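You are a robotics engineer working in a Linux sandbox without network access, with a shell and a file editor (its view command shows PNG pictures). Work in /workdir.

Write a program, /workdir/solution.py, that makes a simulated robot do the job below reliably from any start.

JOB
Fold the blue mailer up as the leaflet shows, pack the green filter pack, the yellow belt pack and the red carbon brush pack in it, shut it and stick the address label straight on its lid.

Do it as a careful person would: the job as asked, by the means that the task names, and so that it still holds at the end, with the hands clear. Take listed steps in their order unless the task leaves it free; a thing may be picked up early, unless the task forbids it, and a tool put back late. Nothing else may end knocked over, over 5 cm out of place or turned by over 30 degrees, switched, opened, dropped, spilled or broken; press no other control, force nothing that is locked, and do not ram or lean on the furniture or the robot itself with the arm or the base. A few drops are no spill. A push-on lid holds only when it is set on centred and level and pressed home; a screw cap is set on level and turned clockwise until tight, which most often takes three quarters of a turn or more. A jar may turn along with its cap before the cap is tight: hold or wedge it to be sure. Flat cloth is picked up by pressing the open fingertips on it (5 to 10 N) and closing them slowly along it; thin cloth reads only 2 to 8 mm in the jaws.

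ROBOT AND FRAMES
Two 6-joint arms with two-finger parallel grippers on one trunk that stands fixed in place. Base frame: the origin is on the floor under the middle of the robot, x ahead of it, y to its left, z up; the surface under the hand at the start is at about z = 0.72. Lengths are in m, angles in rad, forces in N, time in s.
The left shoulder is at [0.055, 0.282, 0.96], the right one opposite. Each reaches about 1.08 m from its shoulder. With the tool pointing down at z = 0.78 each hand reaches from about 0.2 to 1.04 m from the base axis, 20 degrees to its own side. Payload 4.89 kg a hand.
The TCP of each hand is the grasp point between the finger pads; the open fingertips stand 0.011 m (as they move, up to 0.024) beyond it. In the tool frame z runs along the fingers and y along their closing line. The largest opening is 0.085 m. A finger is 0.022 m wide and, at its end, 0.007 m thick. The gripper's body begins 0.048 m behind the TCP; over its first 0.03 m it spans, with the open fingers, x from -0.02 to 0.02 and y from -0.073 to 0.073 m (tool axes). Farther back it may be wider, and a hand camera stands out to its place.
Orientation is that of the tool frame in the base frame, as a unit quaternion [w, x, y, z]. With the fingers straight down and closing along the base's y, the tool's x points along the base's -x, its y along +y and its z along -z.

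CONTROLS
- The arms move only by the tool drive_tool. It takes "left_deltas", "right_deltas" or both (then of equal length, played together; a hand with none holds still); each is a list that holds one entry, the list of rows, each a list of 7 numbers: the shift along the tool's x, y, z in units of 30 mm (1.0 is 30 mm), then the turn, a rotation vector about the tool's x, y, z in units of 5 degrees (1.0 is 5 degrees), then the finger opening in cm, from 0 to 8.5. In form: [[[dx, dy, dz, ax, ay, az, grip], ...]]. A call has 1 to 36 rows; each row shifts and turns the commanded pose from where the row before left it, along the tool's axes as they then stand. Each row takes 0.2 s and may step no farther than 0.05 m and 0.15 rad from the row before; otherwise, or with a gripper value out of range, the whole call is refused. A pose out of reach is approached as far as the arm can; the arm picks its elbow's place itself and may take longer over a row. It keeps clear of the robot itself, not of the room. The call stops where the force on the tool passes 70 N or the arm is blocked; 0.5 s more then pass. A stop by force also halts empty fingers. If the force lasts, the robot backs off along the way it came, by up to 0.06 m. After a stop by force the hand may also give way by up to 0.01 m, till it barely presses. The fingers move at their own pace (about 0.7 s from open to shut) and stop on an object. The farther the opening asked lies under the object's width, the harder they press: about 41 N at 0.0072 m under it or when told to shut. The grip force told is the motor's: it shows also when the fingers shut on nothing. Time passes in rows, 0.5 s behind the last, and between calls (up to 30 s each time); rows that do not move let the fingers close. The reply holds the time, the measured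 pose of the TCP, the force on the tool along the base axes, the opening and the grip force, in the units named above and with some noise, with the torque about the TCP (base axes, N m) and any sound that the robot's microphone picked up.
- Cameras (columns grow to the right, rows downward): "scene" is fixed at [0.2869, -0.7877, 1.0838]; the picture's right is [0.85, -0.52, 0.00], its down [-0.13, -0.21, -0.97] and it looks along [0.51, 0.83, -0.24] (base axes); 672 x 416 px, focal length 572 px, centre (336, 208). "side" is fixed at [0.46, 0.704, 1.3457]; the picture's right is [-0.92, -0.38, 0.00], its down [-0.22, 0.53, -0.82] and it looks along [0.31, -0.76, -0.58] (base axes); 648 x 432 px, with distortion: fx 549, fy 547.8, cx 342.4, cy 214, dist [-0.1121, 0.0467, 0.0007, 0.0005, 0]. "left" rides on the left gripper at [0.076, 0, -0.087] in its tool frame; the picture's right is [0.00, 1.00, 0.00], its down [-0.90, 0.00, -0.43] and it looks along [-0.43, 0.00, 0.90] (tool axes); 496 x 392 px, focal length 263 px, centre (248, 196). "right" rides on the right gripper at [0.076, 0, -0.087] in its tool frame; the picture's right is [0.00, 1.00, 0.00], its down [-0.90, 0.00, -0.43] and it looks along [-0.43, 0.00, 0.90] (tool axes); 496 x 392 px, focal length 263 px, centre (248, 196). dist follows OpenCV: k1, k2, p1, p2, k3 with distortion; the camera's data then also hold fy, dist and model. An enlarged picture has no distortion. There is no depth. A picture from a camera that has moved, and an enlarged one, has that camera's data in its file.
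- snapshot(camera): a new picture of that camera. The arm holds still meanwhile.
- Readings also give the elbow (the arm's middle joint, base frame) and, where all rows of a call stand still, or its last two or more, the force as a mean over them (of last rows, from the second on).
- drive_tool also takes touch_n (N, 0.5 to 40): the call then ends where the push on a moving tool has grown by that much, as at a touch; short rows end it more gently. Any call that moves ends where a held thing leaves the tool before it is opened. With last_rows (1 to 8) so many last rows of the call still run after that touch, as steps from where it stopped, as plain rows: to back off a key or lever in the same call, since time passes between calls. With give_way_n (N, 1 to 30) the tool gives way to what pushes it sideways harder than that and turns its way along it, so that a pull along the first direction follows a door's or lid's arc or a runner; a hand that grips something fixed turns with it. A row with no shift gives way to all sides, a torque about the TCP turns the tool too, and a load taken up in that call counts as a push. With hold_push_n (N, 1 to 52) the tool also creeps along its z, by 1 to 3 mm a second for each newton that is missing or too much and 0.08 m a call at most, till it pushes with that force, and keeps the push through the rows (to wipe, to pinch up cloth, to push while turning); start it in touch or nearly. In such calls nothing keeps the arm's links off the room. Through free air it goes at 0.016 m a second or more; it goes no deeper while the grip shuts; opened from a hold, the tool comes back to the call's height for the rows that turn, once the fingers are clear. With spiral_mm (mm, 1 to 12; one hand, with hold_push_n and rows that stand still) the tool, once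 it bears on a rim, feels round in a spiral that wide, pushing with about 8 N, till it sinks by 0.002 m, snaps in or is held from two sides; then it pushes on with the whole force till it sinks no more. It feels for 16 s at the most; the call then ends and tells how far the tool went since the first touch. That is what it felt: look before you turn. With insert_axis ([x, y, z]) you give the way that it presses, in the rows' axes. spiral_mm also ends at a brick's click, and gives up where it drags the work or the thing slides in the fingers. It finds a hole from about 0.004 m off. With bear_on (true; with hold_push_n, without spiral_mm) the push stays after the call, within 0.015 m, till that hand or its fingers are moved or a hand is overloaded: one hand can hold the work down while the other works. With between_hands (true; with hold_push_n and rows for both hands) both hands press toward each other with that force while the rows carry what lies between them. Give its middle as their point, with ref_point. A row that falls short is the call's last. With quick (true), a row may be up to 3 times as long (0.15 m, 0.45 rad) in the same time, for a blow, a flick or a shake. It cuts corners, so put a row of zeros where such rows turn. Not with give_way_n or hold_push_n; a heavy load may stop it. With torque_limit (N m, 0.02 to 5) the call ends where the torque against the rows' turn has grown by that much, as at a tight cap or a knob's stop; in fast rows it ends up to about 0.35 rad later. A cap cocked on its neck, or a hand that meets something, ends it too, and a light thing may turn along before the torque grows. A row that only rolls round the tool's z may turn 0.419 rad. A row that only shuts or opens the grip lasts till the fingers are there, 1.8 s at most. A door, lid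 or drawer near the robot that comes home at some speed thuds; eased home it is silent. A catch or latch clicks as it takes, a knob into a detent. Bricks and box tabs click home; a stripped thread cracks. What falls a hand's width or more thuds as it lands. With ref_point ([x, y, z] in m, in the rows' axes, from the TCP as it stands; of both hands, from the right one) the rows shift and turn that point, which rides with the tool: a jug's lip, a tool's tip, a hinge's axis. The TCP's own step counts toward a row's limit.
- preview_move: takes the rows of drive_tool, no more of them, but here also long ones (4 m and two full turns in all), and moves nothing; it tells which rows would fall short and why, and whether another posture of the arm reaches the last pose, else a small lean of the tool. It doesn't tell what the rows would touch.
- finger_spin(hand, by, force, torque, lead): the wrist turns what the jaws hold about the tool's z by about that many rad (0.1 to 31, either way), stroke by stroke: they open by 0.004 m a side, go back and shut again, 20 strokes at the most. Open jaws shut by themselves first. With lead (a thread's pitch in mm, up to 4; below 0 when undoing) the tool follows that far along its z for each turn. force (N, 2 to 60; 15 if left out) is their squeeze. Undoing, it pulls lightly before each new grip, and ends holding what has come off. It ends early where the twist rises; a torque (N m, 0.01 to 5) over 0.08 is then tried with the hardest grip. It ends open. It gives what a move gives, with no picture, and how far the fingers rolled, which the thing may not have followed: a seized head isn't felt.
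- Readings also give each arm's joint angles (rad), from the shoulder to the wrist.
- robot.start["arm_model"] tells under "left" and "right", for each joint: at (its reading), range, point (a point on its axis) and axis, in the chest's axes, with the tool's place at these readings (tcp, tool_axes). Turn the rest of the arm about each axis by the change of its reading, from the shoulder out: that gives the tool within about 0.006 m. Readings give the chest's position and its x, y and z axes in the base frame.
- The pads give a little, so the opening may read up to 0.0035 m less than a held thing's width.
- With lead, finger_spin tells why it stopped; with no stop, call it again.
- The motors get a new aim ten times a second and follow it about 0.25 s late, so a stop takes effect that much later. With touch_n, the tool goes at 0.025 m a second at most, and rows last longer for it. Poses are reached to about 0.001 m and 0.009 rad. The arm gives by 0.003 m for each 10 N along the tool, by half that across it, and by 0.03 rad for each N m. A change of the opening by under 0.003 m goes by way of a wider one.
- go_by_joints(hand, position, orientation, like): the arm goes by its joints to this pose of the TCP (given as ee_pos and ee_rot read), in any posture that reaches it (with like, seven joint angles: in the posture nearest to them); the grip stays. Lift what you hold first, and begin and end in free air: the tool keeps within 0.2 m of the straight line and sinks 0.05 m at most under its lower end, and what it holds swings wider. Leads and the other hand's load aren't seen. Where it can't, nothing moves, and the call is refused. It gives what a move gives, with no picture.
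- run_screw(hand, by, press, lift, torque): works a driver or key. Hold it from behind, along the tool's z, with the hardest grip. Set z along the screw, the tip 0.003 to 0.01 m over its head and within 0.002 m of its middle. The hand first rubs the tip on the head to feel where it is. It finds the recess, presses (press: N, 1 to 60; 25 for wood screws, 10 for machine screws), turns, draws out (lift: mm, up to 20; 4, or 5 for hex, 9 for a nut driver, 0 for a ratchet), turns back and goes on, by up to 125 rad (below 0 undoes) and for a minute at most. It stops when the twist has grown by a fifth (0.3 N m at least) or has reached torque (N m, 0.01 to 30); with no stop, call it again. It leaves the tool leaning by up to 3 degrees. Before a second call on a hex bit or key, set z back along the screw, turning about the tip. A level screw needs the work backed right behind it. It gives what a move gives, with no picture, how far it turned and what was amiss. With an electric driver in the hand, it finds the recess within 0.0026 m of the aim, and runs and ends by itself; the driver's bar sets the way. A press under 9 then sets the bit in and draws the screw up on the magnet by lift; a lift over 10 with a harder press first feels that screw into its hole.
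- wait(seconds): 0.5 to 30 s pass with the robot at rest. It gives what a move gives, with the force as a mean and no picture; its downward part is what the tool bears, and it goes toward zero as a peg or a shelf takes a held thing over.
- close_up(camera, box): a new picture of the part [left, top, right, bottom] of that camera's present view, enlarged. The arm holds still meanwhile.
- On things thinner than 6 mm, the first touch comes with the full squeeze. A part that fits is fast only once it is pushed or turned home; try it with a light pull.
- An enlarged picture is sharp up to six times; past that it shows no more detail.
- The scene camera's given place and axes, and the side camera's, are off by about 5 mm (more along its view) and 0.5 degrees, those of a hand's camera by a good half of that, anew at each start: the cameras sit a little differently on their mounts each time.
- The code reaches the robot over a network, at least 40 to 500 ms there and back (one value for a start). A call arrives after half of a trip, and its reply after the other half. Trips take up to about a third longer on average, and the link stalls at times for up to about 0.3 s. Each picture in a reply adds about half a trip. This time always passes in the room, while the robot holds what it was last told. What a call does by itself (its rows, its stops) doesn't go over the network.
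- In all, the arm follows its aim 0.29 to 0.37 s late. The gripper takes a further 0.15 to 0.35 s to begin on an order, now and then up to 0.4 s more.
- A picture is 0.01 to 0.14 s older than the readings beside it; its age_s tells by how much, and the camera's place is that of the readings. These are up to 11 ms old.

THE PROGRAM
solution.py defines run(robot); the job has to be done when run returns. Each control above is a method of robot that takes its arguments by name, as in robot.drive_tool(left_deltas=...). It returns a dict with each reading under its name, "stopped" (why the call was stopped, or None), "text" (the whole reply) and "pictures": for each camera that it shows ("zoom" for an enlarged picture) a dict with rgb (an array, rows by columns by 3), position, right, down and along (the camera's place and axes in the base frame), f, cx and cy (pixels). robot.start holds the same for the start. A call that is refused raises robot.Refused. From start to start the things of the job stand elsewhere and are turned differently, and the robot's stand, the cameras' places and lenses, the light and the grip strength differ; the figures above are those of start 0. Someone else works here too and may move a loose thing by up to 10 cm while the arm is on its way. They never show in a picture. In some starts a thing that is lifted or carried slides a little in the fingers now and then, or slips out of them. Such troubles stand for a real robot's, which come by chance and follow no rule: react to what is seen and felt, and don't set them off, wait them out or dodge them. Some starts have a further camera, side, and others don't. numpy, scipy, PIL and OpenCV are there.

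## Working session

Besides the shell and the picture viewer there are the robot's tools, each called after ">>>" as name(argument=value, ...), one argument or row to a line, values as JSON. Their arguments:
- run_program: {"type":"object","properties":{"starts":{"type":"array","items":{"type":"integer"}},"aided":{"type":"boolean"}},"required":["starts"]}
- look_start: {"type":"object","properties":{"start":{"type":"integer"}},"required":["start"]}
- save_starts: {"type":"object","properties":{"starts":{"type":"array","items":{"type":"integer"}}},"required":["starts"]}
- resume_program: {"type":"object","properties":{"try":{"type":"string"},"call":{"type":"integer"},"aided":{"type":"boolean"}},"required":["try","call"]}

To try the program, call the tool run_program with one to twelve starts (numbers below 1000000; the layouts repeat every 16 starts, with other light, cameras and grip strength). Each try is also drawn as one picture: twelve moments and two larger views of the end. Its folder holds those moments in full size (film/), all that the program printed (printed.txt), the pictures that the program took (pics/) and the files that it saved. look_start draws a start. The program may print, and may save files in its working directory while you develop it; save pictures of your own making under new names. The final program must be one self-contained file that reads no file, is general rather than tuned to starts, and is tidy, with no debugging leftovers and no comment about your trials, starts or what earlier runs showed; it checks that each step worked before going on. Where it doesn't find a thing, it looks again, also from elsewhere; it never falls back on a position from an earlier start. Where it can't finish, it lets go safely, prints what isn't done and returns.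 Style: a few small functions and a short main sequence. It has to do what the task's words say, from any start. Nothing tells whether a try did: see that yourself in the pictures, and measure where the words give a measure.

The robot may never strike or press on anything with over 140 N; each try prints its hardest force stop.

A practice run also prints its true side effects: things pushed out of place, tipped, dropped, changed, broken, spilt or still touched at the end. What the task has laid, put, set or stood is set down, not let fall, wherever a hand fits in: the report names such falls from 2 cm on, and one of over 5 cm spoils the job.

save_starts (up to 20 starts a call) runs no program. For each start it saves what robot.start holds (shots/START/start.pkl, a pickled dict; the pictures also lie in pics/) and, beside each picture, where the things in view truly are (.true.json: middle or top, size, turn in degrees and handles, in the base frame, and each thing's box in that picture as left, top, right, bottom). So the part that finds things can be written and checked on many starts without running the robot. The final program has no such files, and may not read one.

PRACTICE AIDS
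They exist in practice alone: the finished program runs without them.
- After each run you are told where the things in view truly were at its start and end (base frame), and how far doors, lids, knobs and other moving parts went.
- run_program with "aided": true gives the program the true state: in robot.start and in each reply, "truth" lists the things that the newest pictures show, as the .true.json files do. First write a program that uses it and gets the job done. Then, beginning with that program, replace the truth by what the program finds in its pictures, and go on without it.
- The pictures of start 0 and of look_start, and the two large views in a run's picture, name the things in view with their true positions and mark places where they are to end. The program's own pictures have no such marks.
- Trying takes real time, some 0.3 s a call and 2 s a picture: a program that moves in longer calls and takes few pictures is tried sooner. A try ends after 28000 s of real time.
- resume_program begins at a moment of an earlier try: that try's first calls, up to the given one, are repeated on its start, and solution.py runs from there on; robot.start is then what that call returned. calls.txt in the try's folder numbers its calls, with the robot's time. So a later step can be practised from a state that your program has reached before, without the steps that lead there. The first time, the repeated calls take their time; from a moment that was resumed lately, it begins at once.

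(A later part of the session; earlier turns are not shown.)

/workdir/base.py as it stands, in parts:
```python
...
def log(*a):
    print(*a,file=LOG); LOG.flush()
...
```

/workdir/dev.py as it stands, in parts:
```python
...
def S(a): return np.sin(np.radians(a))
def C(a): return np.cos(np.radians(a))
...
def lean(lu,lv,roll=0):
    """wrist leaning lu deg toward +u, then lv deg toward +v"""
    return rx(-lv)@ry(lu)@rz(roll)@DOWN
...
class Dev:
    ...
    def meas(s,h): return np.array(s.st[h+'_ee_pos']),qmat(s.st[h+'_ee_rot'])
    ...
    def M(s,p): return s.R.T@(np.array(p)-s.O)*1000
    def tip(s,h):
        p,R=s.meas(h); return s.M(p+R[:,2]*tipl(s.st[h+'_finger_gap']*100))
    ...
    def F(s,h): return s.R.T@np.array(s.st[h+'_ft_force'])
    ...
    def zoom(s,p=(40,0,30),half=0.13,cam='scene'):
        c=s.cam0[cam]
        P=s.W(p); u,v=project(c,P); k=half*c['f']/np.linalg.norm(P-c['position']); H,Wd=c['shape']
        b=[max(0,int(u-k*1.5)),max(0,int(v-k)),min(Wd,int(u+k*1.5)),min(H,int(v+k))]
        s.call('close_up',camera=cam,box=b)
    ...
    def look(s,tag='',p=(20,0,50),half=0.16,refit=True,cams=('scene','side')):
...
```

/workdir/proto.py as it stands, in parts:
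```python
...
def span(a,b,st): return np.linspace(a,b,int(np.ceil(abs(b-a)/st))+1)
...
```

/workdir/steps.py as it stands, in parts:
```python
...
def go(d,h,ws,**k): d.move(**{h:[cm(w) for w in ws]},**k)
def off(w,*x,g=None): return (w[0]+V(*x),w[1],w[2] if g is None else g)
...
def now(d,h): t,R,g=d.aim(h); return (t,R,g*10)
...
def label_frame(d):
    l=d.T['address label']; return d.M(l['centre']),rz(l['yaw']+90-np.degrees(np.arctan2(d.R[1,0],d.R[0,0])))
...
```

```bash
cd /workdir; cat steps.py paths.py
```

```text
from paths import front_pose,back_pose,ear_pose,side_pose,roll_pose,straddle,pinch_pose,wing_pose,tuck_pose,lid_pose,corner,shut_pose,brace_pose,V,I,span,Z
HAND={1:'left',-1:'right'}; SC=dict(refit=False,cams=('scene',))
def cm(w): return (w[0],w[1],w[2]/10,*w[3:])
def go(d,h,ws,**k): d.move(**{h:[cm(w) for w in ws]},**k)
def off(w,*x,g=None): return (w[0]+V(*x),w[1],w[2] if g is None else g)
def turned(w,c,M,dz=0): return (V(*c)+M@(w[0]-V(*c))+Z*dz,M@w[1],w[2])
def now(d,h): t,R,g=d.aim(h); return (t,R,g*10)
def drag(d,du):
    R=lean(0,0); d.move(left=[((10,20,60),R,8),((10,20,8),R,8)])
    d.move(left=((10,20,8),R,8),pad=5,kw=dict(hold_push_n=10),tag='push')
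    d.move(left=((10+du,20,8),R),step=0.006,pad=1,kw=dict(hold_push_n=10),tag='drag'); d.cmd['left']=d.meas('left'); d.rise('left',30)
def press_down(d,h,w):
    rep=[]; dz=4
    for k in range(4):
        go(d,h,[(*off(w,0,0,-dz),0.003)],pad=2); e=d.tip(h)[2]-w[0][2]; rep.append(f'{dz:.0f}:{e:.1f}{np.round(d.F(h),1)}')
        if e<0.8: break
        dz+=min(e*1.3,6)
    go(d,h,[off(w,0,0,-dz)],pad=7); log('   press',*rep)
def front(d):
    d.hold('left',(64,25),lean(0,35,-90),6.5,F=25,z=25)
    w=front_pose(-5); top=(V(-9,-50,47),lean(0,-8),0)
    go(d,'right',[off(w,-35,0,120),off(w,-35,0,0),w]+[front_pose(a) for a in span(-5,130,7)]+[(*top,0.006)],pad=1,tag='front')
    press_down(d,'right',off(top,3,0,-11.5)); d.look(p=(-20,0,30),half=0.11,**SC)
    go(d,'right',[(*top,0.006)]+[front_pose(x) for x in span(130,95,10)]+[(*off(front_pose(95),-25,0,0),0.008),off(front_pose(95),-25,0,50)]); d.rise('left',130)
def pinch(d,sv):
    w=pinch_pose(sv); go(d,HAND[sv],[off(w,0,sv*15,60,g=45),off(w,0,0,0,g=45),off(w,0,0,0,g=20),off(w,0,0,0,g=20),off(w,0,0,0,g=10),w,w],pad=3,tag='pinch'); return w
def unpinch(d,sv):
    w=pinch_pose(sv); go(d,HAND[sv],[off(w,0,0,0,g=35)]*4+[off(w,0,sv*18,70,g=35)])
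def back(d):
    w=back_pose(16,v=64); go(d,'left',[(V(100,150,130),w[1],0),off(w,0,70,90)])
    p=pinch(d,-1); T=lambda a:turned(p,(0,-165,0),rx(a))
    go(d,'right',[T(a) for a in span(0,17,3)],pad=1,tag='tilt'); d.look(p=(80,0,40),half=0.2,**SC)
    go(d,'left',[off(w,0,50,0),(*w,0.012)],pad=1)
    go(d,'right',[T(a) for a in span(17,0,3)]); unpinch(d,-1); d.look(p=(80,0,40),half=0.2,**SC)
    d.hold('right',(-8,-20),lean(-13,0),8,F=25,z=85)
    go(d,'left',[back_pose(a,v=I(a,[16,50],[64,71])) for a in span(16,98,6)],pad=4,tag='arc')
    go(d,'left',[back_pose(a) for a in span(98,36,10)]); d.look(p=(60,0,70),half=0.2,**SC)
    d.rise('right',100); d.move(right=((0,-215,100),lean(0,0,90),6.5)); d.hold('right',(0,-215),lean(0,0,90),6.5,F=25,z=25)
    over=[back_pose(a) for a in span(70,132,6)]+[back_pose(133,r,I(r,[76,165],[30,71])) for r in span(181,76,18)]
    go(d,'left',[back_pose(a) for a in span(36,70,8)]+over,pad=1,tag='over')
    press_down(d,'left',back_pose(152,60,30)); d.look(p=(20,0,50),half=0.14,**SC)
    go(d,'left',over[::-1]+[off(over[0],0,60,20),off(over[0],-100,130,20)])
    d.rise('right',110); d.look(p=(0,0,60),half=0.2)
def ears(d,sv):
    h=HAND[sv]; E=lambda a:ear_pose(1,sv,a); L=dict(p=(0,sv*80,45),half=0.1,**SC)
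    go(d,h,[off(E(-28),0,sv*60,50),off(E(-28),0,sv*30,5)]+[E(a) for a in span(-28,170,9)],pad=8,tag='back ear')
    go(d,h,[E(a) for a in span(170,70,14)]+[off(E(70),-25,sv*40,60)]); d.look(**L)
    E=lambda a:ear_pose(-1,sv,a)
    go(d,h,[off(E(-35),0,0,50)]+[E(a) for a in span(-35,170,10)],pad=8,tag='front ear')
    go(d,h,[E(a) for a in span(170,75,14)]+[off(E(75),0,0,60)]); d.look(**L)
def nudge(d,sv):
    R=lean(0,sv*10); go(d,HAND[sv],[(V(0,sv*190,240),R,0),(V(150,sv*170,260),R,0),(V(150,sv*60,260),R,0),(V(150,sv*60,200),R,0),(V(48,sv*60,208),R,0,0.012),(V(48,sv*60,208),R,0),(V(85,sv*60,208),R,0,0.012),(V(85,sv*60,260),R,0),(V(0,sv*190,260),R,0)])
    d.look(p=(0,sv*60,60),half=0.13,**SC)
def side(d,sv):
    h=HAND[sv]; o=HAND[-sv]; p=pinch_pose(-sv); T=lambda a:turned(p,(0,-sv*98.5,0),rx(sv*a)); w=side_pose(sv,12); L=dict(p=(0,sv*110,50),half=0.12,**SC)
    go(d,h,[off(w,-55,0,80)]); go(d,o,[T(a) for a in span(0,9.5,2)],pad=2,tag='tilt')
    go(d,h,[off(w,-45,0,0),(*w,0.01)],pad=1); d.look(**L)
    go(d,o,[T(a) for a in span(9.5,0,2)],tag='level')
    go(d,h,[side_pose(sv,a) for a in span(12,100,5)]+[roll_pose(sv,b) for b in span(110,180,5)],pad=2,tag='roll'); d.look(**L)
def lock(d,sv):
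    h=HAND[sv]; L=dict(p=(0,sv*90,45),half=0.08,**SC)
    go(d,h,[(*straddle(sv,50),0.007)]+[straddle(sv,g) for g in (45,40,35,30,25,21) for _ in (0,1)],pad=0,tag='pinch')
    go(d,h,[straddle(sv,g,z) for g,z in ((18,29),(15,26),(12,23),(9,20),(6,18))for _ in (0,1)],pad=2,tag='pinch'); d.look(**L)
    w=straddle(sv,9,18); go(d,h,[(w[0],w[1],0)],pad=4,tag='pinch0'); d.look(**L)
    top=(V(-6,sv*93.5,74),lean(-8,0),0)
    go(d,h,[straddle(sv,g,18) for g in (14,14,14,20,25)]+[straddle(sv,25,80)]+[off(top,0,0,6)]*3,tag='open'); d.look(**L)
    go(d,h,[top,(*off(top,0,0,-18),0.003)],pad=2,tag='seat')
    go(d,h,[off(top,0,0,0),off(top,-10,sv*40,60)]); d.look(**L)
PACKS={'green filter pack':(50,-1),'red carbon brush pack':(36,1),'yellow belt pack':(42,0)}
def pack(d,name):
    w,sv=PACKS[name]; R0=lean(-10,0); h='left'
    go(d,h,[(V(-20,190,130),R0,w+28)])
    for k in range(4):
        t=d.T[name]; p=d.M(t['centre']); psi=(t['yaw']-np.degrees(np.arctan2(d.R[1,0],d.R[0,0]))+90)%180-90
        g=(V(p[0],p[1],9.5),rz(psi)@R0,w+28)
        go(d,h,[off(g,0,0,100),off(g,0,0,30)],pad=2); d.snap('left')
        if np.linalg.norm(d.M(d.T[name]['centre'])-p)<3: break
        go(d,h,[off(g,0,0,100)]); d.snap('left')
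    go(d,h,[(*g,0.012)]+[off(g,0,0,0,g=w-9)]*2,pad=3,tag='grip')
    v0={-1:-14,1:24,0:7}[sv]; q=(V(4,v0,12.5),R0,w-9)
    go(d,h,[off(g,0,0,95,g=w-9),(V(-5,190,105),R0,w-9),off(q,-9,0,95),off(q,0,0,12)],pad=1,tag='carry')
    go(d,h,[(*off(q,0,0,-4),0.003)],kw=dict(touch_n=4),tag='set')
    q=now(d,h); go(d,h,[off(q,0,0,0,g=w+5)]*4+[off(q,0,0,30,g=w+5)],tag='free')
    if sv:
        a=(V(4,v0-sv*(w/2+17),8),R0,0); b=(V(4,sv*(79-w-12),8),R0,0)
        go(d,h,[off(a,0,0,28),off(a,0,0,28),off(a,0,0,28),a,(*b,0.008),b,off(b,0,-sv*8,0),off(a,0,0,30)],tag='shove')
    go(d,h,[(V(-15,0,120),R0,80)]); d.look(p=(0,0,30),half=0.12,refit=False,cams=('left',))
    log('     pack at',np.round(d.M(d.T[name]['centre']),1),d.T[name]['yaw'],[np.round(d.M(d.T[n]['centre'])[1],1) for n in PACKS])
def wing(d,sv,top=150):
    h=HAND[sv]; E=lambda a:wing_pose(sv,a)
    go(d,h,[off(E(-22),-60,sv*90,30),off(E(-22),0,sv*50,15)]+[E(a) for a in span(-22,top,9)],pad=8,tag='wing'); d.look(p=(40,0,110),half=0.13,**SC)
    go(d,h,[E(a) for a in span(top,65,14)]+[off(E(65),-40,sv*50,40)]); d.look(p=(40,0,110),half=0.13,**SC)
def tuck(d,sv=-1):
    h=HAND[sv]; w=tuck_pose(0); L=dict(p=(30,0,150),half=0.14,**SC)
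    go(d,h,[(V(-20,sv*170,260),w[1],60),off(w,6,0,60,g=60),off(w,6,0,0,g=60)]+[off(w,0,0,0,g=g) for g in(40,25,15,8,0,0)],pad=2,tag='tuck grip'); d.look(**L)
    go(d,h,[tuck_pose(T) for T in span(0,65,6)],pad=1,tag='turn'); d.look(**L)
    go(d,h,[tuck_pose(T) for T in span(65,125,4)],pad=6,tag='push'); d.look(**L)
    w=tuck_pose(125); go(d,h,[(*off(w,-15,0,25),0.008),(*off(w,-60,0,45),0.01),off(w,-70,0,90)]); d.look(**L)
def lid(d,sv=-1):
    h=HAND[sv]; o=HAND[-sv]; L=dict(p=(0,0,90),half=0.13,**SC)
    w=brace_pose(-sv)
    s=lid_pose(60,50); first=(corner(98)+V(-32,sv*-15,-12),lean(10,0,-sv*90),85)
    go(d,h,[off(first,0,0,90),first]+[(corner(E)+V(-32,sv*-15,-12),first[1],85) for E in span(98,68,5)]+[s],pad=1,tag='lid 60'); d.look(**L)
    P=lambda t:lid_pose(I(t,[0,.4,.8,1],[60,45,35,26]),I(t,[0,.8,1],[50,118,116]))
    go(d,h,[P(t) for t in span(0,.6,.05)],pad=1,tag='tuck'); d.look(**L)
    go(d,h,[P(t) for t in span(.6,1,.04)],pad=1,tag='tuck in'); d.look(**L)
    go(d,h,[shut_pose(E) for E in span(26,8,1.5)],pad=2,tag='lower'); d.look(**L)
    R=lean(0,0,-sv*90); top=(V(-32,0,66.8),R,0)
    go(d,h,[off(shut_pose(8),0,0,25)]+[off(top,0,0,40)]*4+[off(top,0,0,22)]); d.look(**L)
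    go(d,h,[(*off(top,0,0,-6),0.003)],pad=6,tag='shut'); d.look(**L)
    go(d,h,[(*off(top,0,0,15),0.004),off(top,0,sv*60,100)]); go(d,o,[off(w,0,-sv*30,70)]); d.look(**L); d.wait(5); d.look(**L)
def brace(d,sv):
    w=brace_pose(sv); go(d,HAND[sv],[off(w,0,sv*70,60),off(w,0,sv*8,15),off(w,0,0,6),off(w,0,0,6),(*off(w,0,0,-12),0.003)],pad=1,tag='brace')
def label_frame(d):
    l=d.T['address label']; return d.M(l['centre']),rz(l['yaw']+90-np.degrees(np.arctan2(d.R[1,0],d.R[0,0])))
def take_label(d,lam=62):
    c,M=label_frame(d); R=M@lean(-lam,0,90); w=(c+M@V(-21,0,0),R,30); ax=-R[:,2]; L=dict(p=c,half=0.06,refit=False,cams=('scene','side'))
    go(d,'right',[(V(-40,-130,200),lean(0,0,90),30)]); d.look(**L); log(d.T['address label'])
    go(d,'right',[off(w,*(ax*60+Z*30)),off(w,*(ax*35))],pad=1,tag='before'); d.cmd['right']=d.meas('right'); d.look(**L); d.snap('right')
    go(d,'right',[(*w,0.01)],tag='at'); d.look(**L)
    go(d,'right',[off(w,0,0,0,g=g) for g in (20,12,6,0)],pad=3,tag='pinch'); d.look(**L); log(d.T['address label'])
    w=off(w,0,0,0,g=0)
    for dz in (10,25,50,80):
        go(d,'right',[(*off(w,0,0,dz),0.004)],tag='peel'); d.look(**{**L,'half':0.08}); log(d.T['address label'])
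from geo import *
I=np.interp; V=lambda *a:np.array(a,float)
def front_pose(a,v=-50):
    R=lean(I(a,[45,100],[-45,0]),np.sign(v)*8); up=-R[:,2]; n=V(S(a),0,C(a)); e=V(-C(a),0,S(a)); H=V(-53.7,v,1.5)-1.5*n
    if a<45: return (H+63*e-18*up+11*R[:,0],R,0)
    return (H+(45 if a<90 else 45/S(a))*e+11*R[:,0],R,0)
def back_pose(a,r=181,v=71):
    R=lean(I(a,[10,70],[-5,10]),I(a,[100,130],[50,45])); n=V(-S(a),0,C(a)); e=V(C(a),0,S(a))
    p=poke(V(53.7,v,1.5)+r*e-1.5*n,n,R,e)
    return (p-n*I(a,[0,90],[16,0]),R,0)
def ear_pose(su,sv,a):
    m=V(-su,0,0); Y=V(0,sv,0); e=Y*C(a)+m*S(a); n=m*C(a)-Y*S(a)
    if su>0:
        A=[-15,5,25,45,105,125,145,162]; R=lean(I(a,A,[10,-3,-13,-20,-20,-25,-30,-33]),sv*I(a,A,[54,50,50,45,45,35,26,24])); r,z=I(a,[-15,25],[36,39]),19
    else: R=lean(I(a,[0,90],[-10,0]),sv*8); r,z=32,36
    p=poke(V(su*53.7,sv*95.7,z)+e*r-n*1.5,n,R,e); p[2]=z
    return (p,R,0)
def side_pose(sv,a):
    R=lean(I(a,[20,75],[-45,-8]),sv*I(a,[15,50,100],[0,15,5]))
    r=I(a,[15,40,65,100],[112,120,118,110]); off=I(a,[20,100],[10,8])
    return (V(I(a,[50,95],[-39,-8]),sv*(98.5+r*C(a)+off*S(a)),1.5+r*S(a)-off*C(a)),R,0)
def roll_pose(sv,b):
    R=lean(-8,sv*I(b,[110,150],[5,0])); g=I(b,[110,165],[0,50])
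    return (V(-6,sv*(93+47*C(b)+2*S(b)),65.2+47*S(b)-2*C(b))+sv*R[:,1]*(g/2+6.5),R,g)
def straddle(sv,g,z=32): return (V(-6,sv*(101.5-g/2),z),lean(-8,0),g)
def pinch_pose(sv,z=33,v=50): return (V(-53.7,sv*v,z),lean(0,sv*15,-sv*90),0)
def wing_pose(sv,a):
    e=V(-S(a),sv*C(a),0); n=V(-C(a),-sv*S(a),0)
    R=lean(I(a,[-15,30,150],[10,-10,-28]),sv*I(a,[90,150],[50,30]))
    p=poke(V(I(a,[-20,0,30,70,130],[66,58,48,55,69]),sv*87.5,117)+e*42-n*1.5,n,R,e); p[2]=117
    return (p,R,0)
def brace_pose(sv): return (V(-4,sv*104,64),lean(0,sv*26,-sv*90),62)
HINGE=V(53.7,0,65.3)
def corner(E): return HINGE+104*V(-C(E),0,S(E))
def tuck_pose(T,sv=-1,E=94):
    """pinch on the tuck, turned by T from upright; beyond 65 the upper fingertip pushes on"""
    lam=min(T,65); R=lean(-lam,0,-sv*90); g=I(T,[65,85],[0,40]); c=corner(E)+V(0,sv*30,0)
    return (c+I(T,[65,100],[28,36])*V(-S(T),0,C(T))+V(C(lam),0,-S(lam))*0-V(-C(lam),0,-S(lam))*(-g/2),R,g)
def lid_pose(E,T,sv=-1,sa=33,sb=36):
    """fingertips on lid and tuck either side of their corner"""
    c=corner(E)+V(0,sv*-15,0); A=c+sa*V(C(E),0,-S(E))+1.5*V(S(E),0,C(E)); t=T-E
    B=c+sb*V(-C(t),0,-S(t))+1.5*V(-S(t),0,C(t)); d=A-B
    return ((A+B)/2,lean(-np.degrees(np.arctan2(d[2],d[0])),0,-sv*90),np.linalg.norm(d))
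def shut_pose(E,sv=-1):
    R=lean(-I(E,[17,26],[10,34]),0,-sv*90); g=I(E,[17,26],[48,40]); x=R[:,1]*np.sign(R[0,1])
    return (corner(E)+V(0,sv*-15,0)+33*V(C(E),0,-S(E))+1.5*V(S(E),0,C(E))-x*g/2,R,g)
if __name__=='__main__':
    A={'front':88,'back':86}
    for s_ in 'LR': A.update({s_+k:90 for k in('fe','be','out','top','in')})
    print('wing'); sim([wing_pose(1,a) for a in span(-20,150,9)],A,['Lwing'],['Lwing'],every=2)
    A.update(Lwing=85,Rwing=85)
    print('tuck'); sim([tuck_pose(T) for T in span(70,125,5)],{**A,'tuck':60},['tuck'],['tuck'],every=2)
    for E,T in((80,50),(60,55),(50,70),(40,100),(33,118),(26,116)):
        w=lid_pose(E,T); print(E,T,w[0],round(w[2]),round(np.degrees(np.arcsin(-w[1][0,2]))),clear({**A,'back':90,'lid':90-E,'tuck':max(T,70)},*w,('lid','tuck')))
```

```bash
cd /workdir; ls shots/0 shots/0/pics runs/049_start7 | head -60; python3 -c "
import json,glob
for f in sorted(glob.glob('shots/0/pics/*scene*.true.json')):
    j=json.load(open(f))
    for t in (j if isinstance(j,list) else j['things']):
        if 'mailer ' not in t['name']: print(t)
"; cat runs/049_start7/log.txt | head -60
```

```text
runs/049_start7:
calls.txt
film
film.png
log.txt
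pics
printed.txt
solution.py
state.pkl

shots/0:
pics
start.pkl

shots/0/pics:
000_left.json
000_left.png
000_left.true.json
000_right.json
000_right.png
000_right.true.json
000_scene.json
000_scene.png
000_scene.true.json
000_side.json
000_side.png
000_side.true.json
{'name': 'blue mailer', 'centre': [0.676, -0.041, 0.721], 'size': [0.196, 0.107, 0.003], 'yaw': -92.0, 'tilt': 0, 'foot_top_z': [0.72, 0.723], 'box': [243, 279, 359, 338]}
{'name': 'green filter pack', 'centre': [0.752, 0.267, 0.729], 'size': [0.082, 0.05, 0.018], 'yaw': -176.0, 'tilt': 0, 'foot_top_z': [0.72, 0.738], 'box': [236, 234, 282, 254]}
{'name': 'yellow belt pack', 'centre': [0.934, 0.267, 0.728], 'size': [0.086, 0.042, 0.017], 'yaw': 32.0, 'tilt': 0, 'foot_top_z': [0.72, 0.737], 'box': [316, 222, 350, 241]}
{'name': 'red carbon brush pack', 'centre': [0.905, 0.148, 0.729], 'size': [0.058, 0.036, 0.018], 'yaw': -23.0, 'tilt': 0, 'foot_top_z': [0.72, 0.738], 'box': [336, 239, 367, 254]}
{'name': 'address label', 'centre': [0.806, -0.305, 0.795], 'size': [0.09, 0.07, 0.0], 'yaw': -128.0, 'tilt': 0, 'foot_top_z': [0.795, 0.796], 'box': [453, 286, 519, 316]}
{'name': 'label feeder', 'centre': [0.844, -0.335, 0.757], 'size': [0.12, 0.118, 0.075], 'yaw': -128.0, 'tilt': 0, 'foot_top_z': [0.72, 0.795], 'box': [470, 284, 584, 381]}
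34 pinched [-21.8  33.8   5.5] [ 0.8  0.5 -0.7] 0.2 label [ 1. -0.  5.] 0 [0.795, 0.806] False
#5 t=11.4 skip R tip[ -80.7 -267.2   81.4] F[-1.1 -0.7  1.2] g0.2 stopped in row 6 (right hand): the force on the tool changed by as much as was asked; the 
   #6 ANG  (bw~-1) (fw~-1) | base [0. 0. 1.] -80.0 0 real 8
34 (25, (0, 0, 1)) [-21.9  33.7   5.9] [-1.2 -0.7  1.2] 0.2 label [ 1. -0.  6.] 0 [0.795, 0.806] True
#8 t=14.2 skip R tip[ -80.9 -267.4   80.8] F[-0.2 -1.4 -0.3] g0.2 stopped in row 6 (right hand): the force on the tool changed by as much as was asked; the 
   #9 ANG  (bw~-1) (fw~-1) | base [0. 0. 1.] -80.0 0 real 11
34 (25, (0, np.int64(-1), 0)) [-22.1  33.6   5.3] [-0.3 -1.4 -0.3] 0.2 label [ 1. -0.  5.] 0 [0.795, 0.806] True
#11 t=17.3 skip R tip[ -81.1 -267.7   80.3] F[ 0.4 -1.3  0.8] g0.2 stopped in row 6 (right hand): the force on the tool changed by as much as was asked; the 
   #12 ANG  (bw~-1) (fw~-1) | base [0. 0. 1.] -80.0 0 real 14
34 (25, (0, 0, -1)) [-22.3  33.2   4.8] [ 0.3 -1.3  0.8] 0.2 label [ 1. -0.  5.] 0 [0.795, 0.805] True
#15 t=24.2 skip R tip[ -70.5 -267.    87.9] F[ 1.  -3.2 -0.1] g0.2 stopped in row 7 (right hand): the force on the tool changed by as much as was asked; the 
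   #16 ANG  (bw~-1) (fw~-1) | base [0. 0. 1.] -80.0 0 real 21
34 (90, (0, 0, 1)) [-11.7  33.4  12.4] [ 0.8 -3.3 -0.1] 0.2 label [ 4. -1. 12.] 0 [0.795, 0.819] True
#18 t=27.5 skip R tip[ -70.7 -267.3   88.1] F[-0.2 -0.3 -0.4] g0.2 stopped in row 8 (right hand): the force on the tool changed by as much as was asked; the 
   #19 ANG  (bw~-1) (fw~-1) | base [0. 0. 1.] -80.0 0 real 24
34 (90, (0, np.int64(-1), 1)) [-11.9  33.1  12.6] [-0.3 -0.2 -0.4] 0.2 label [ 3. -1. 12.] 0 [0.795, 0.819] True
#22 t=32.7 skip R tip[ -63.5 -266.5   85.8] F[ 0.1 -4.8 -0.3] g0.2 stopped in row 5 (right hand): the force on the tool changed by as much as was asked; the 
   #23 ANG  (bw~-1) (fw~-1) | base [0. 0. 1.] -80.0 0 real 29
34 (125, (1, 0, 1)) [-4.7 33.5 10.3] [-0.2 -4.8 -0.3] 0.2 label [ 3. -1. 10.] 0 [0.795, 0.815] True
#25 t=40.7 off R tip[-112.1 -267.4   93.5] F[1.1 0.3 0.4] g23.8
   #26 ANG  (bw~-1) (fw~-1) | base [0. 0. 1.] -80.0 0 real 37
34 free [-53.2  35.3  18. ] [1.1 0.3 0.4] 23.8 label [ 0.  0. -0.] 0 [0.795, 0.796] False
-34 pinched [-21.6 -34.2   4.9] [-4.1  0.3  0.4] 0.3 label [0. 1. 6.] 0 [0.795, 0.806] False
#31 t=49.5 skip R tip[ -76.3 -334.8   81.9] F[-2.4  0.4 -1.8] g0.3 stopped in row 6 (right hand): the force on the tool changed by as much as was asked; the 
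   #32 ANG  (bw~-1) (fw~-1) | base [0. 0. 1.] -80.0 0 real 44
-34 (25, (0, 0, 1)) [-21.2 -34.    6.4] [-2.3  0.5 -1.8] 0.3 label [0. 1. 7.] 0 [0.796, 0.808] True
#34 t=52.4 skip R tip[ -77.6 -334.1   80.6] F[-5.1  0.1 -1.5] g0.3 stopped in row 6 (right hand): the force on the tool changed by as much as was asked; the 
   #35 ANG  (bw~-1) (fw~-1) | base [0. 0. 1.] -80.0 0 real 47
-34 (25, (0, np.int64(1), 0)) [-22.5 -33.2   5.1] [-5.1  0.3 -1.5] 0.3 label [-1.  1.  5.] 0 [0.795, 0.806] True
#37 t=55.8 skip R tip[ -76.6 -335.5   80.1] F[-4.3  0.1  0.6] g0.3 stopped in row 9 (right hand): the force on the tool changed by as much as was asked; the 
   #38 ANG  (bw~-1) (fw~-1) | base [0. 0. 1.] -80.0 0 real 51
-34 (25, (0, 0, -1)) [-21.6 -34.7   4.6] [-4.3  0.4  0.6] 0.3 label [0. 0. 5.] 0 [0.795, 0.806] True
#41 t=62.4 skip R tip[ -65.7 -332.7   86.3] F[ 0.6 -0.5 -0.8] g0.3 stopped in row 6 (right hand): the force on the tool changed by as much as was asked; the 
   #42 ANG  (bw~-1) (fw~-1) | base [0. 0. 1.] -80.0 0 real 57
-34 (90, (0, 0, 1)) [-10.6 -32.5  10.8] [ 0.6 -0.5 -0.8] 0.3 label [ 2.  5. 12.] 0 [0.795, 0.819] True
#44 t=65.1 skip R tip[ -65.9 -332.6   86.4] F[ 4.2 -0.  -2.4] g0.3 stopped in row 5 (right hand): the force on the tool changed by as much as was asked; the 
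   #45 ANG  (bw~-1) (fw~-1) | base [0. 0. 1.] -80.0 0 real 61
-34 (90, (0, np.int64(1), 1)) [-10.8 -32.4  10.9] [ 4.2 -0.2 -2.4] 0.3 label [ 2.  5. 12.] 0 [0.795, 0.819] True
#48 t=70.2 skip R tip[ -61.5 -333.7   84.5] F[ 0.6  4.5 -1.7] g0.3 stopped in row 4 (right hand): the force on the tool changed by as much as was asked; the 
   #49 ANG  (bw~-1) (fw~-1) | base [0. 0. 1.] -80.0 0 real 66
-34 (125, (1, 0, 1)) [ -6.4 -33.7   9. ] [ 0.8  4.4 -1.7] 0.3 label [-0.  3. 10.] 0 [0.795, 0.815] True
#51 t=78.2 off R tip[-108.7 -338.6   96. ] F[-0.7  0.1  0.2] g24.0
   #52 ANG  (bw~-1) (fw~-1) | base [0. 0. 1.] -80.0 0 real 74
-34 free [-53.8 -36.   20.5] [-0.7  0.2  0.2] 24.0 label [-2.  0. -0.] 0 [0.795, 0.796] False
0 pinched [-21.2  -1.3   4.6] [-1.6  2.8  0.5] 0.3 label [0. 0. 5.] 0 [0.795, 0.806] False
#57 t=86.5 skip R tip[ -79.8 -302.3   80.6] F[-2.8  0.8 -2.7] g0.3 stopped in row 6 (right hand): the force on the tool changed by as much as was asked; the 
   #59 ANG  (bw~-1) (fw~-1) | base [0. 0. 1.] -80.0 0 real 91
0 (25, (0, 0, 1)) [-21.2  -1.5   5.5] [-2.3  0.4 -4.1] 0.3 label [ 1. -1.  6.] 0 [0.795, 0.807] False
#61 t=101.1 skip R tip[ -82.5 -295.1   80.2] F[-2.5  1.9 -0.8] g0.3 stopped in row 11 (right hand): the force on the tool changed by as much as was asked; the
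   #62 ANG  (bw~-1) (fw~-1) | base [0. 0. 1.] -80.0 0 real 95
0 (25, (0, 1, 0)) [-23.2   6.    4.7] [-2.4  2.  -0.8] 0.3 label [-2.  6.  5.] 0 [0.795, 0.806] True
#64 t=104.7 skip R tip[ -80.1 -300.    80. ] F[-4.4 -1.6 -0.7] g0.3 stopped in row 8 (right hand): the force on the tool changed by as much as was asked; the 
   #65 ANG  (bw~-1) (fw~-1) | base [0. 0. 1.] -80.0 0 real 100
0 (25, (0, 0, -1)) [-21.2   0.8   4.5] [-4.5 -1.2 -0.7] 0.3 label [0. 1. 5.] 0 [0.795, 0.805] True
#67 t=107.0 skip R tip[ -80.1 -300.    80.1] F[-2.2  4.3 -0.1] g0.3 stopped in row 3 (right hand): the force on the tool changed by as much as was asked; the 
   #68 ANG  (bw~-1) (fw~-1) | base [0. 0. 1.] -80.0 0 real 103
0 (25, (1, 0, 0)) [-21.1   0.9   4.6] [-1.9  4.5 -0.1] 0.3 label [0. 1. 5.] 0 [0.795, 0.806] True
#71 t=113.6 skip R tip[ -71.2 -300.9   86.9] F[-1.9  1.  -2.4] g0.3 stopped in row 6 (right hand): the force on the tool changed by as much as was asked; the 
   #72 ANG  (bw~-1) (fw~-1) | base [0. 0. 1.] -80.0 0 real 110
0 (90, (0, 0, 1)) [-12.3  -0.7  11.4] [-1.8  1.2 -2.4] 0.3 label [-0. -1. 12.] 0 [0.795, 0.819] True
```

View /workdir/start0/pics/000_scene.png

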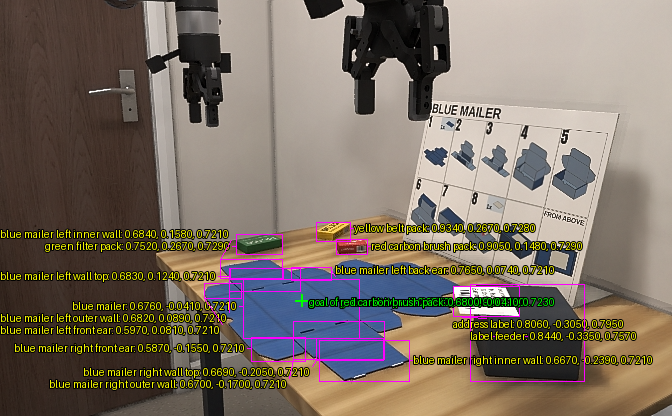

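```bash
cd /workdir; cat runs/049_start7/printed.txt | head; ls runs/049_start7/pics | head -50; cat tail.sh; cat mont.py; tail -5 runs/049_start7/calls.txt
```

```text
000_left.json
000_left.png
000_right.json
000_right.png
000_scene.json
000_scene.png
000_side.json
000_side.png
001_zoom.json
001_zoom.png
008_zoom.json
008_zoom.png
011_zoom.json
011_zoom.png
015_zoom.json
015_zoom.png
020_zoom.json
020_zoom.png
023_zoom.json
023_zoom.png
028_zoom.json
028_zoom.png
032_zoom.json
032_zoom.png
033_zoom.json
033_zoom.png
039_zoom.json
039_zoom.png
042_zoom.json
042_zoom.png
046_zoom.json
046_zoom.png
051_zoom.json
051_zoom.png
054_zoom.json
054_zoom.png
059_zoom.json
059_zoom.png
064_zoom.json
064_zoom.png
065_zoom.json
065_zoom.png
073_zoom.json
073_zoom.png
076_zoom.json
076_zoom.png
080_zoom.json
080_zoom.png
083_zoom.json
083_zoom.png
# tail.sh n cols scale : log of the last run and a sheet of its last n pictures
R=$(ls -d /workdir/runs/* | tail -1); echo $R; cut -c1-200 $R/log.txt; python3 /workdir/mont.py /tmp/m.png ${2:-4} ${3:-0.5} $(ls $R/pics/*.png | tail -$1)
import sys
from PIL import Image, ImageDraw
import os
def mont(fs,cols,out='/tmp/m.png',scale=1.0):
    ims=[Image.open(f).convert('RGB') for f in fs]
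    W=int(max(i.size[0] for i in ims)*scale);H=int(max(i.size[1] for i in ims)*scale)
    m=Image.new('RGB',(W*cols,H*((len(ims)+cols-1)//cols)))
    for k,(i,f) in enumerate(zip(ims,fs)):
        i=i.resize((int(i.size[0]*scale),int(i.size[1]*scale)),Image.LANCZOS)
        ImageDraw.Draw(i).text((3,3),os.path.basename(f),fill=(255,0,255))
        m.paste(i,((k%cols)*W,(k//cols)*H))
    m.save(out)
if __name__=='__main__':
    mont(sys.argv[4:],int(sys.argv[2]),sys.argv[1],float(sys.argv[3]))
78 121.5 s drive_tool
79 121.7 s close_up
80 122.6 s drive_tool
81 129.7 s drive_tool
82 129.8 s close_up
```

```bash
cd /workdir; R=runs/049_start7/pics; python3 mont.py /tmp/m.png 2 1.0 $R/001_zoom.png $R/020_zoom.png $R/028_zoom.png $R/051_zoom.png
```

```text
(no output)
```

View /tmp/m.png

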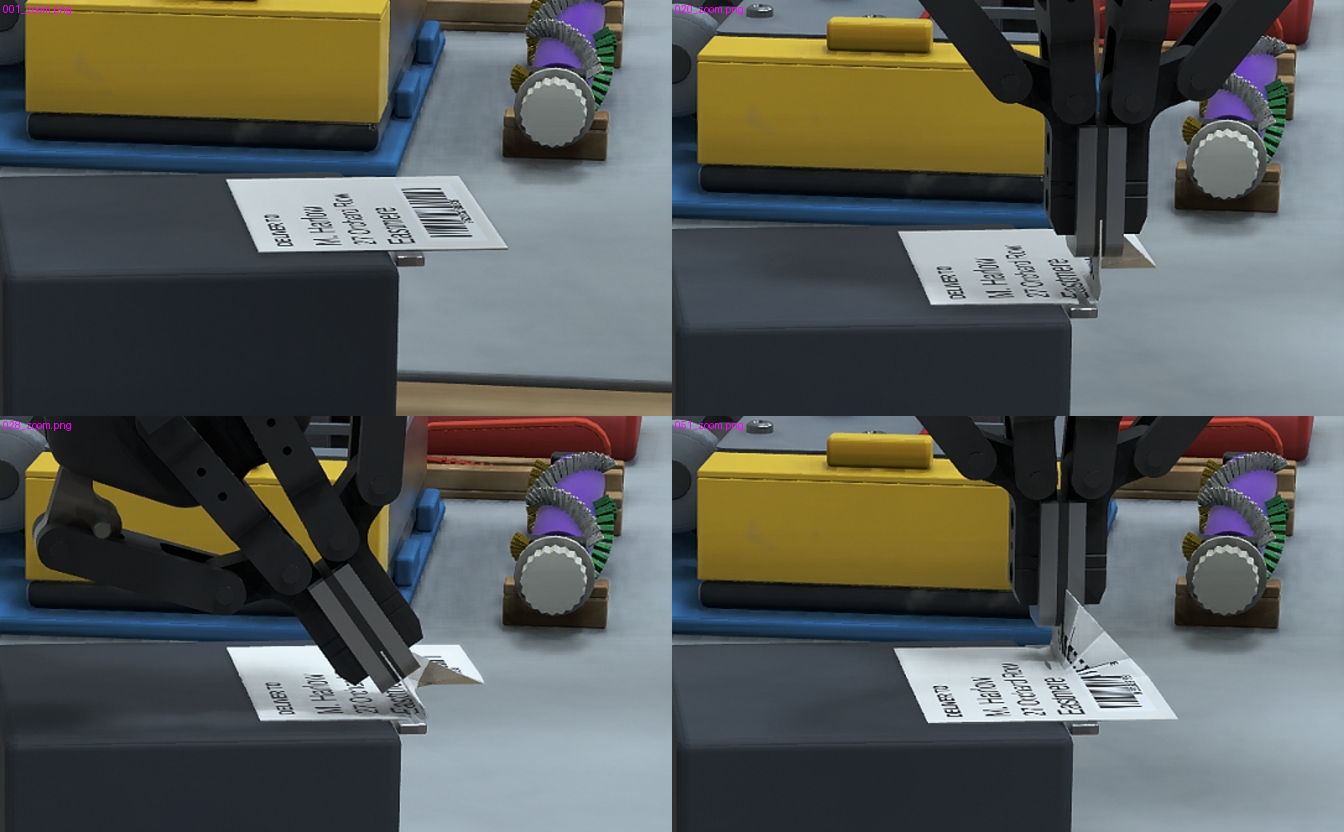

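```bash
cd /workdir; cat runs/047_start7/solution.py; cut -c1-220 runs/047_start7/log.txt | head -50; cut -c1-220 runs/043_start0/log.txt | head -40
```

```text
import sys; sys.path.insert(0,'/workdir')
exec(open('/workdir/dev.py').read()); exec(open('/workdir/steps.py').read())
def run(robot):
    d=Dev(robot)
    c,M=label_frame(d); c[2]=75.5; L=dict(p=c+V(0,0,15),half=0.06,refit=False,cams=('scene',))
    P=lambda u,v,z,lam,g=0:(c+M@V(u,v,z),M@lean(-lam,0,90),g)
    A=lambda th,r=12,g=0:P(-11.7-r*C(th),0,r*S(th),90-th,g)
    def rep(tag):
        l=d.T['address label']; log(tag,np.round(M.T@(d.tip('right')-c),1),np.round(M.T@d.F('right'),1),np.round(d.st['right_finger_gap']*1000,1),'label',np.round(M.T@(d.M(l['centre'])-c)),l['tilt'],l['foot_top_z'],np.round(d.F('left')))
    go(d,'right',[off(A(25,60,24),0,0,60),A(25,45,24)],pad=1); d.cmd['right']=d.meas('right')
    go(d,'right',[(*A(25,12,24),0.01)],pad=1); go(d,'right',[A(25,12,g) for g in (24,18,12,6,0)],pad=3); rep('pinched')
    w=(c+M@V(52,10,3),M@lean(0,25,-90),0)
    go(d,'left',[off(w,0,80,80),off(w,0,0,15),off(w,0,0,6),(*off(w,0,0,-17),0.003)],pad=2,tag='hold'); d.look(**L)
    for s in (2,4,6,8,10,12,14,16,18,21,25,30,40,60):
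        go(d,'right',[(*off(A(25),0,0,s),0.002)],pad=1); d.look(**L); rep(s)
        if np.linalg.norm(d.F('right'))>45: break
pinched [-23.8  -1.4   6.1] [ 1.   0.8 -0.7] 0.2 label [0. 0. 5.] 0 [0.795, 0.806] [ 1.  0. -0.]
#4 t=16.2 hold L tip[  -6.9 -287.9   79.7] F[-7.2  1.8 27. ] g0.0
   #5 ANG  (bw~-1) (fw~-1) | base [0. 0. 1.] -80.0 0 real 13
   #7 ANG  (bw~-1) (fw~-1) | base [0. 0. 1.] -80.0 0 real 16
2 [-23.5  -1.5   6.6] [ 2.8 -1.9 -6.6] 0.2 label [0. 0. 6.] 0 [0.795, 0.807] [-8.  4. 28.]
   #9 ANG  (bw~-1) (fw~-1) | base [0. 0. 1.] -80.0 0 real 18
4 [-23.2  -1.4   7. ] [  0.4  -6.2 -11.5] 1.0 label [0. 0. 6.] 0 [0.795, 0.807] [-8.  2. 27.]
   #11 ANG  (bw~-1) (fw~-1) | base [0. 0. 1.] -80.0 0 real 20
6 [-22.5  -1.7   8.1] [  3.9  -3.1 -17.9] 1.2 label [0. 0. 7.] 0 [0.795, 0.809] [-7.  3. 27.]
   #13 ANG  (bw~-1) (fw~-1) | base [0. 0. 1.] -80.0 0 real 23
8 [-22.   -1.7   9.1] [  5.1  -1.9 -21.7] 1.3 label [0. 0. 7.] 0 [0.795, 0.81] [-9.  4. 29.]
   #15 ANG  (bw~-1) (fw~-1) | base [0. 0. 1.] -80.0 0 real 25
10 [-21.5  -1.6  10. ] [  7.2  -4.4 -23.6] 1.8 label [0. 0. 8.] 0 [0.795, 0.811] [-8.  4. 30.]
   #17 ANG  (bw~-1) (fw~-1) | base [0. 0. 1.] -80.0 0 real 27
12 [-21.2  -1.8  11. ] [  8.5  -3.1 -24.7] 2.4 label [0. 1. 8.] 0 [0.795, 0.812] [-6.  3. 30.]
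   #19 ANG  (bw~-1) (fw~-1) | base [0. 0. 1.] -80.0 0 real 29
14 [-20.9  -1.4  11.7] [ 10.1  -3.8 -26.9] 2.4 label [0. 1. 9.] 0 [0.796, 0.812] [-8.  5. 31.]
   #21 ANG  (bw~-1) (fw~-1) | base [0. 0. 1.] -80.0 0 real 31
16 [-20.2  -1.8  13.1] [ 11.1  -2.1 -27.8] 2.4 label [ 1.  1. 10.] 1 [0.796, 0.814] [-5.  4. 32.]
   #23 ANG  (bw~-1) (fw~-1) | base [0. 0. 1.] -80.0 0 real 33
18 [-19.9  -1.5  14.8] [ 11.2  -1.2 -28.4] 2.8 label [ 1.  2. 11.] 1 [0.796, 0.815] [-5.  4. 32.]
   #25 ANG  (bw~-1) (fw~-1) | base [0. 0. 1.] -80.0 0 real 35
21 [-20.   -1.4  19.1] [ 11.   -1.8 -26.5] 2.1 label [ 0.  1. 12.] 1 [0.796, 0.817] [-7.  4. 31.]
   #27 ANG  (bw~-1) (fw~-1) | base [0. 0. 1.] -80.0 0 real 37
25 [-19.9  -1.3  21.9] [ 13.   -0.5 -29.5] 0.4 label [ 1.  1. 12.] 1 [0.796, 0.819] [-7.  4. 32.]
   #29 ANG  (bw~-1) (fw~-1) | base [0. 0. 1.] -80.0 0 real 40
30 [-18.   -1.4  24.9] [ 16.8  -0.6 -35.1] 0.1 label [ 2.  1. 15.] 2 [0.798, 0.822] [-3.  4. 34.]
#30 t=37.0 skip L tip[  -7.  -286.2   79.8] F[0.8 0.9 1.6] g0.0 R tip[ -75.9 -300.8  120.8] F[-1.1  0.7  1.1] g0.1 stopped in row 7 (left hand): the force on the tool passed its limit at 70 N (the readings
   #211 ANG  BW=91 FW=89 L=91 LIW=91 LOW=90 LWT=88 LWg=89 RIW=92 ROW=90 RWT=88 RWg=90 TF=88 | base [-0.  0.  1.] -93.0 0 real 8
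pinched [-23.6   0.5   5. ] [2.7 1.1 6.6] 0.7 label [0. 0. 5.] 0 [0.795, 0.805]
   #213 ANG  BW=91 FW=89 L=91 LIW=91 LOW=90 LWT=88 LWg=89 RIW=92 ROW=90 RWT=88 RWg=90 TF=88 | base [-0.  0.  1.] -93.0 0 real 10
pull [-23.6   0.6   4.8] [11.7  4.   6.1] 0.7 label [0. 0. 5.] 0 [0.795, 0.804]
   #215 ANG  BW=91 FW=89 L=91 LIW=91 LOW=90 LWT=88 LWg=89 RIW=92 ROW=90 RWT=88 RWg=90 TF=88 | base [-0.  0.  1.] -93.0 0 real 11
pull [-25.3   0.3   4.4] [14.7  2.2  5.4] 0.7 label [-1.  0.  4.] 1 [0.794, 0.804]
   #217 ANG  BW=91 FW=89 L=91 LIW=91 LOW=90 LWT=88 LWg=89 RIW=92 ROW=90 RWT=88 RWg=90 TF=88 | base [-0.  0.  1.] -93.0 0 real 13
pull [-28.6   0.3   4.1] [14.4  0.7  3.6] 0.7 label [-4.  0.  3.] 3 [0.793, 0.804]
   #219 ANG  BW=91 FW=89 L=91 LIW=91 LOW=90 LWT=88 LWg=89 RIW=92 ROW=90 RWT=88 RWg=90 TF=88 | base [-0.  0.  1.] -93.0 0 real 15
pull [-32.1   0.2   3.7] [13.6  0.7  3.1] 0.7 label [-8.  0.  2.] 6 [0.791, 0.803]
   #221 ANG  BW=91 FW=89 L=91 LIW=91 LOW=90 LWT=88 LWg=89 RIW=92 ROW=90 RWT=88 RWg=90 TF=88 | base [-0.  0.  1.] -93.0 0 real 17
pull [-35.5  -0.5   4.4] [15.  -0.7  4.3] 0.7 label [-11.  -0.   4.] 1 [0.794, 0.804]
   #223 ANG  BW=91 FW=89 L=91 LIW=91 LOW=90 LWT=88 LWg=89 RIW=92 ROW=90 RWT=88 RWg=90 TF=88 | base [-0.  0.  1.] -93.0 0 real 19
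pull [-41.5   0.    4.3] [14.5 -0.1  3.7] 0.7 label [-18.  -0.   4.] 2 [0.794, 0.804]
   #225 ANG  BW=91 FW=89 L=91 LIW=91 LOW=90 LWT=88 LWg=89 RIW=92 ROW=90 RWT=88 RWg=90 TF=88 | base [-0.  0.  1.] -93.0 0 real 22
pull [-49.   -0.2   4.2] [15.  -1.8  6. ] 0.7 label [-24.  -0.   4.] 2 [0.794, 0.804]
   #227 ANG  BW=91 FW=89 L=91 LIW=91 LOW=90 LWT=88 LWg=89 RIW=92 ROW=90 RWT=88 RWg=90 TF=88 | base [-0.  0.  1.] -93.0 0 real 24
pull [-64.2  -0.3   4.8] [12.6 -2.3  3.2] 0.7 label [-40.  -0.   5.] 0 [0.795, 0.804]
```

```bash
cd /workdir
cat > solution.py <<'E'
import sys; sys.path.insert(0,'/workdir')
exec(open('/workdir/dev.py').read()); exec(open('/workdir/steps.py').read())
def run(robot):
    d=Dev(robot); h='right'
    for v0,th,dirn in ((-34,90,(0,0,1)),(34,25,(-1,0,0)),(34,115,(.6,0,1))):
        d.zoom(d.M(d.T['address label']['centre']),0.06); c,M=label_frame(d); c[2]=75.5; L=dict(p=c+V(0,0,15),half=0.06,refit=False,cams=('scene',))
        P=lambda u,v,z,lam,g=0:(c+M@V(u,v,z),M@lean(-lam,0,90),g)
        A=lambda th,r=10,g=0:P(-11.7-r*C(th),v0,r*S(th),90-th,g)
        def rep(tag):
            l=d.T['address label']; log(v0,tag,np.round(M.T@(d.tip(h)-c),1),np.round(M.T@d.F(h),1),np.round(d.st['right_finger_gap']*1000,1),'label',np.round(M.T@(d.M(l['centre'])-c)),l['tilt'],l['foot_top_z'],np.round(d.F('left')),d.st['stopped'])
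        go(d,h,[off(A(25,60,24),0,0,30),A(25,45,24)],pad=1); d.cmd[h]=d.meas(h)
        go(d,h,[(*A(25,10,24),0.01)],pad=1); go(d,h,[A(25,10,g) for g in (24,18,12,6,0)],pad=3); rep('pinched')
        if th>25: go(d,h,[A(t) for t in span(25,min(th,90),5)],pad=1)
        w=(c+M@V(50,v0*.4,3),M@lean(45,0,0)if 0 else M@lean(38,10,-90),0)
        if th<100:
            go(d,'left',[off(w,40,80,80),off(w,0,0,15),off(w,0,0,6),(*off(w,0,0,-27),0.003)],pad=2,tag='hold')
        else: go(d,h,[A(t) for t in span(90,th,5)],pad=1)
        d.look(**L); e=M@V(*dirn)/np.linalg.norm(dirn)
        try:
            for s in (3,6,9,12,15,18,21,25,30,40):
                go(d,h,[(*off(A(th),*(e*s)),0.002)],pad=1,again=False); st=d.st['stopped']; d.look(**L); rep(s)
                if st or np.linalg.norm(d.F(h))<4 and s>8: break
        except RuntimeError: d.look(**L); rep('force')
        l=d.T['address label']
        if l['foot_top_z'][0]>0.803 and th<100: return
        w2=now(d,h); go(d,h,[off(w2,0,0,0,g=24)]*4+[off(w2,*(M@V(-30,0,30)),g=24)]); 
        if th<100: go(d,'left',[off(w,0,0,15),off(w,40,80,80)])
        d.look(**L)
E
```

```text
(no output)
```

>>> run_program(
  starts=[7],
  aided=true,
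)

```text
start 7: the program crashed; ended at 17 s after 6 calls; force stops 0; side effects: post label is still touched; picture: runs/050_start7/film.png
truly, at the start (base frame, m): blue mailer middle [0.695, 0.059, 0.721], turned -80.0 degrees; green filter pack middle [0.721, 0.403, 0.729], turned 17.0 degrees; blue mailer inside top [0.699, 0.06, 0.723], turned -80.0 degrees; yellow belt pack middle [0.847, 0.412, 0.728], turned 10.0 degrees; red carbon brush pack middle [0.782, 0.307, 0.729], turned 155.0 degrees; address label middle [0.69, -0.246, 0.795], turned -77.0 degrees; blue mailer right front ear middle [0.633, -0.072, 0.721], turned to -0.0 degrees (shut 90.0, open 0.0); blue mailer left inner wall middle [0.661, 0.255, 0.721], turned to 0.0 degrees (shut 90.0, open 0.0); blue mailer front wall middle [0.612, 0.045, 0.721], turned to 0.0 degrees (shut 90.0, open 0.0); blue mailer right outer wall middle [0.717, -0.069, 0.721], turned to -0.0 degrees (shut 90.0, open 0.0); blue mailer left wall top middle [0.667, 0.222, 0.721], turned to 0.0 degrees (shut 90.0, open 0.0); blue mailer right wall top middle [0.723, -0.103, 0.721], turned to 0.0 degrees (shut 90.0, open 0.0); blue mailer right inner wall middle [0.729, -0.137, 0.721], turned to 0.0 degrees (shut 90.0, open 0.0); label feeder middle [0.737, -0.235, 0.757], turned -77.0 degrees; blue mailer left outer wall middle [0.673, 0.187, 0.721], turned to -0.0 degrees (shut 90.0, open 0.0); blue mailer left front ear middle [0.593, 0.162, 0.721], turned to -0.0 degrees (shut 90.0, open 0.0)
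truly, at the end (base frame, m): blue mailer middle [0.695, 0.059, 0.721], turned -80.0 degrees; green filter pack middle [0.721, 0.403, 0.729], turned 17.0 degrees; blue mailer inside top [0.699, 0.06, 0.723], turned -80.0 degrees; yellow belt pack middle [0.847, 0.412, 0.728], turned 10.0 degrees; red carbon brush pack middle [0.782, 0.307, 0.729], turned 155.0 degrees; address label middle [0.687, -0.243, 0.807], turned -77.0 degrees; label feeder middle [0.737, -0.235, 0.757], turned -77.0 degrees; blue mailer right inner wall middle [0.729, -0.137, 0.721], turned to 0.0 degrees (shut 90.0, open 0.0); blue mailer right outer wall middle [0.717, -0.069, 0.721], turned to -0.0 degrees (shut 90.0, open 0.0); blue mailer right wall top middle [0.723, -0.103, 0.721], turned to 0.0 degrees (shut 90.0, open 0.0); blue mailer right back ear middle [0.798, -0.043, 0.721], turned to 0.0 degrees (shut 90.0, open 0.0); blue mailer right front ear middle [0.633, -0.072, 0.721], turned to -0.0 degrees (shut 90.0, open 0.0); blue mailer back wall middle [0.779, 0.074, 0.721], turned to -0.0 degrees (shut 90.0, open 0.0); blue mailer right lid wing middle [0.88, -0.021, 0.721], turned to 0.0 degrees (shut 90.0, open 0.0); blue mailer front wall middle [0.612, 0.045, 0.721], turned to 0.0 degrees (shut 90.0, open 0.0); blue mailer lid middle [0.861, 0.088, 0.721], turned to -0.0 degrees (shut 90.0, open 0.0)
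truly, parts that move: blue mailer right front ear turns from 90 (shut) to 0 (open) degrees: -0 at the start, -0 to -0 on the way, -0 at the end; blue mailer left inner wall turns from 90 (shut) to 0 (open) degrees: 0 at the start, 0 to 0 on the way, 0 at the end; blue mailer front wall turns from 90 (shut) to 0 (open) degrees: 0 at the start, 0 to 0 on the way, 0 at the end; blue mailer right outer wall turns from 90 (shut) to 0 (open) degrees: -0 at the start, -0 to -0 on the way, -0 at the end; blue mailer left wall top turns from 90 (shut) to 0 (open) degrees: 0 at the start, 0 to 0 on the way, 0 at the end; blue mailer right wall top turns from 90 (shut) to 0 (open) degrees: 0 at the start, 0 to 0 on the way, 0 at the end; blue mailer right inner wall turns from 90 (shut) to 0 (open) degrees: 0 at the start, 0 to 0 on the way, 0 at the end; blue mailer left outer wall turns from 90 (shut) to 0 (open) degrees: -0 at the start, -0 to -0 on the way, -0 at the end
Traceback (most recent call last):
  File "solution.py", line 16, in run
    go(d,'left',[off(w,40,80,80),off(w,0,0,15),off(w,0,0,6),(*off(w,0,0,-27),0.003)],pad=2,tag='hold')
    ~~^^^^^^^^^^^^^^^^^^^^^^^^^^^^^^^^^^^^^^^^^^^^^^^^^^^^^^^^^^^^^^^^^^^^^^^^^^^^^^^^^^^^^^^^^^^^^^^^
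  File "<string>", line 4, in go
  File "<string>", line 79, in move
RuntimeError: reach
```

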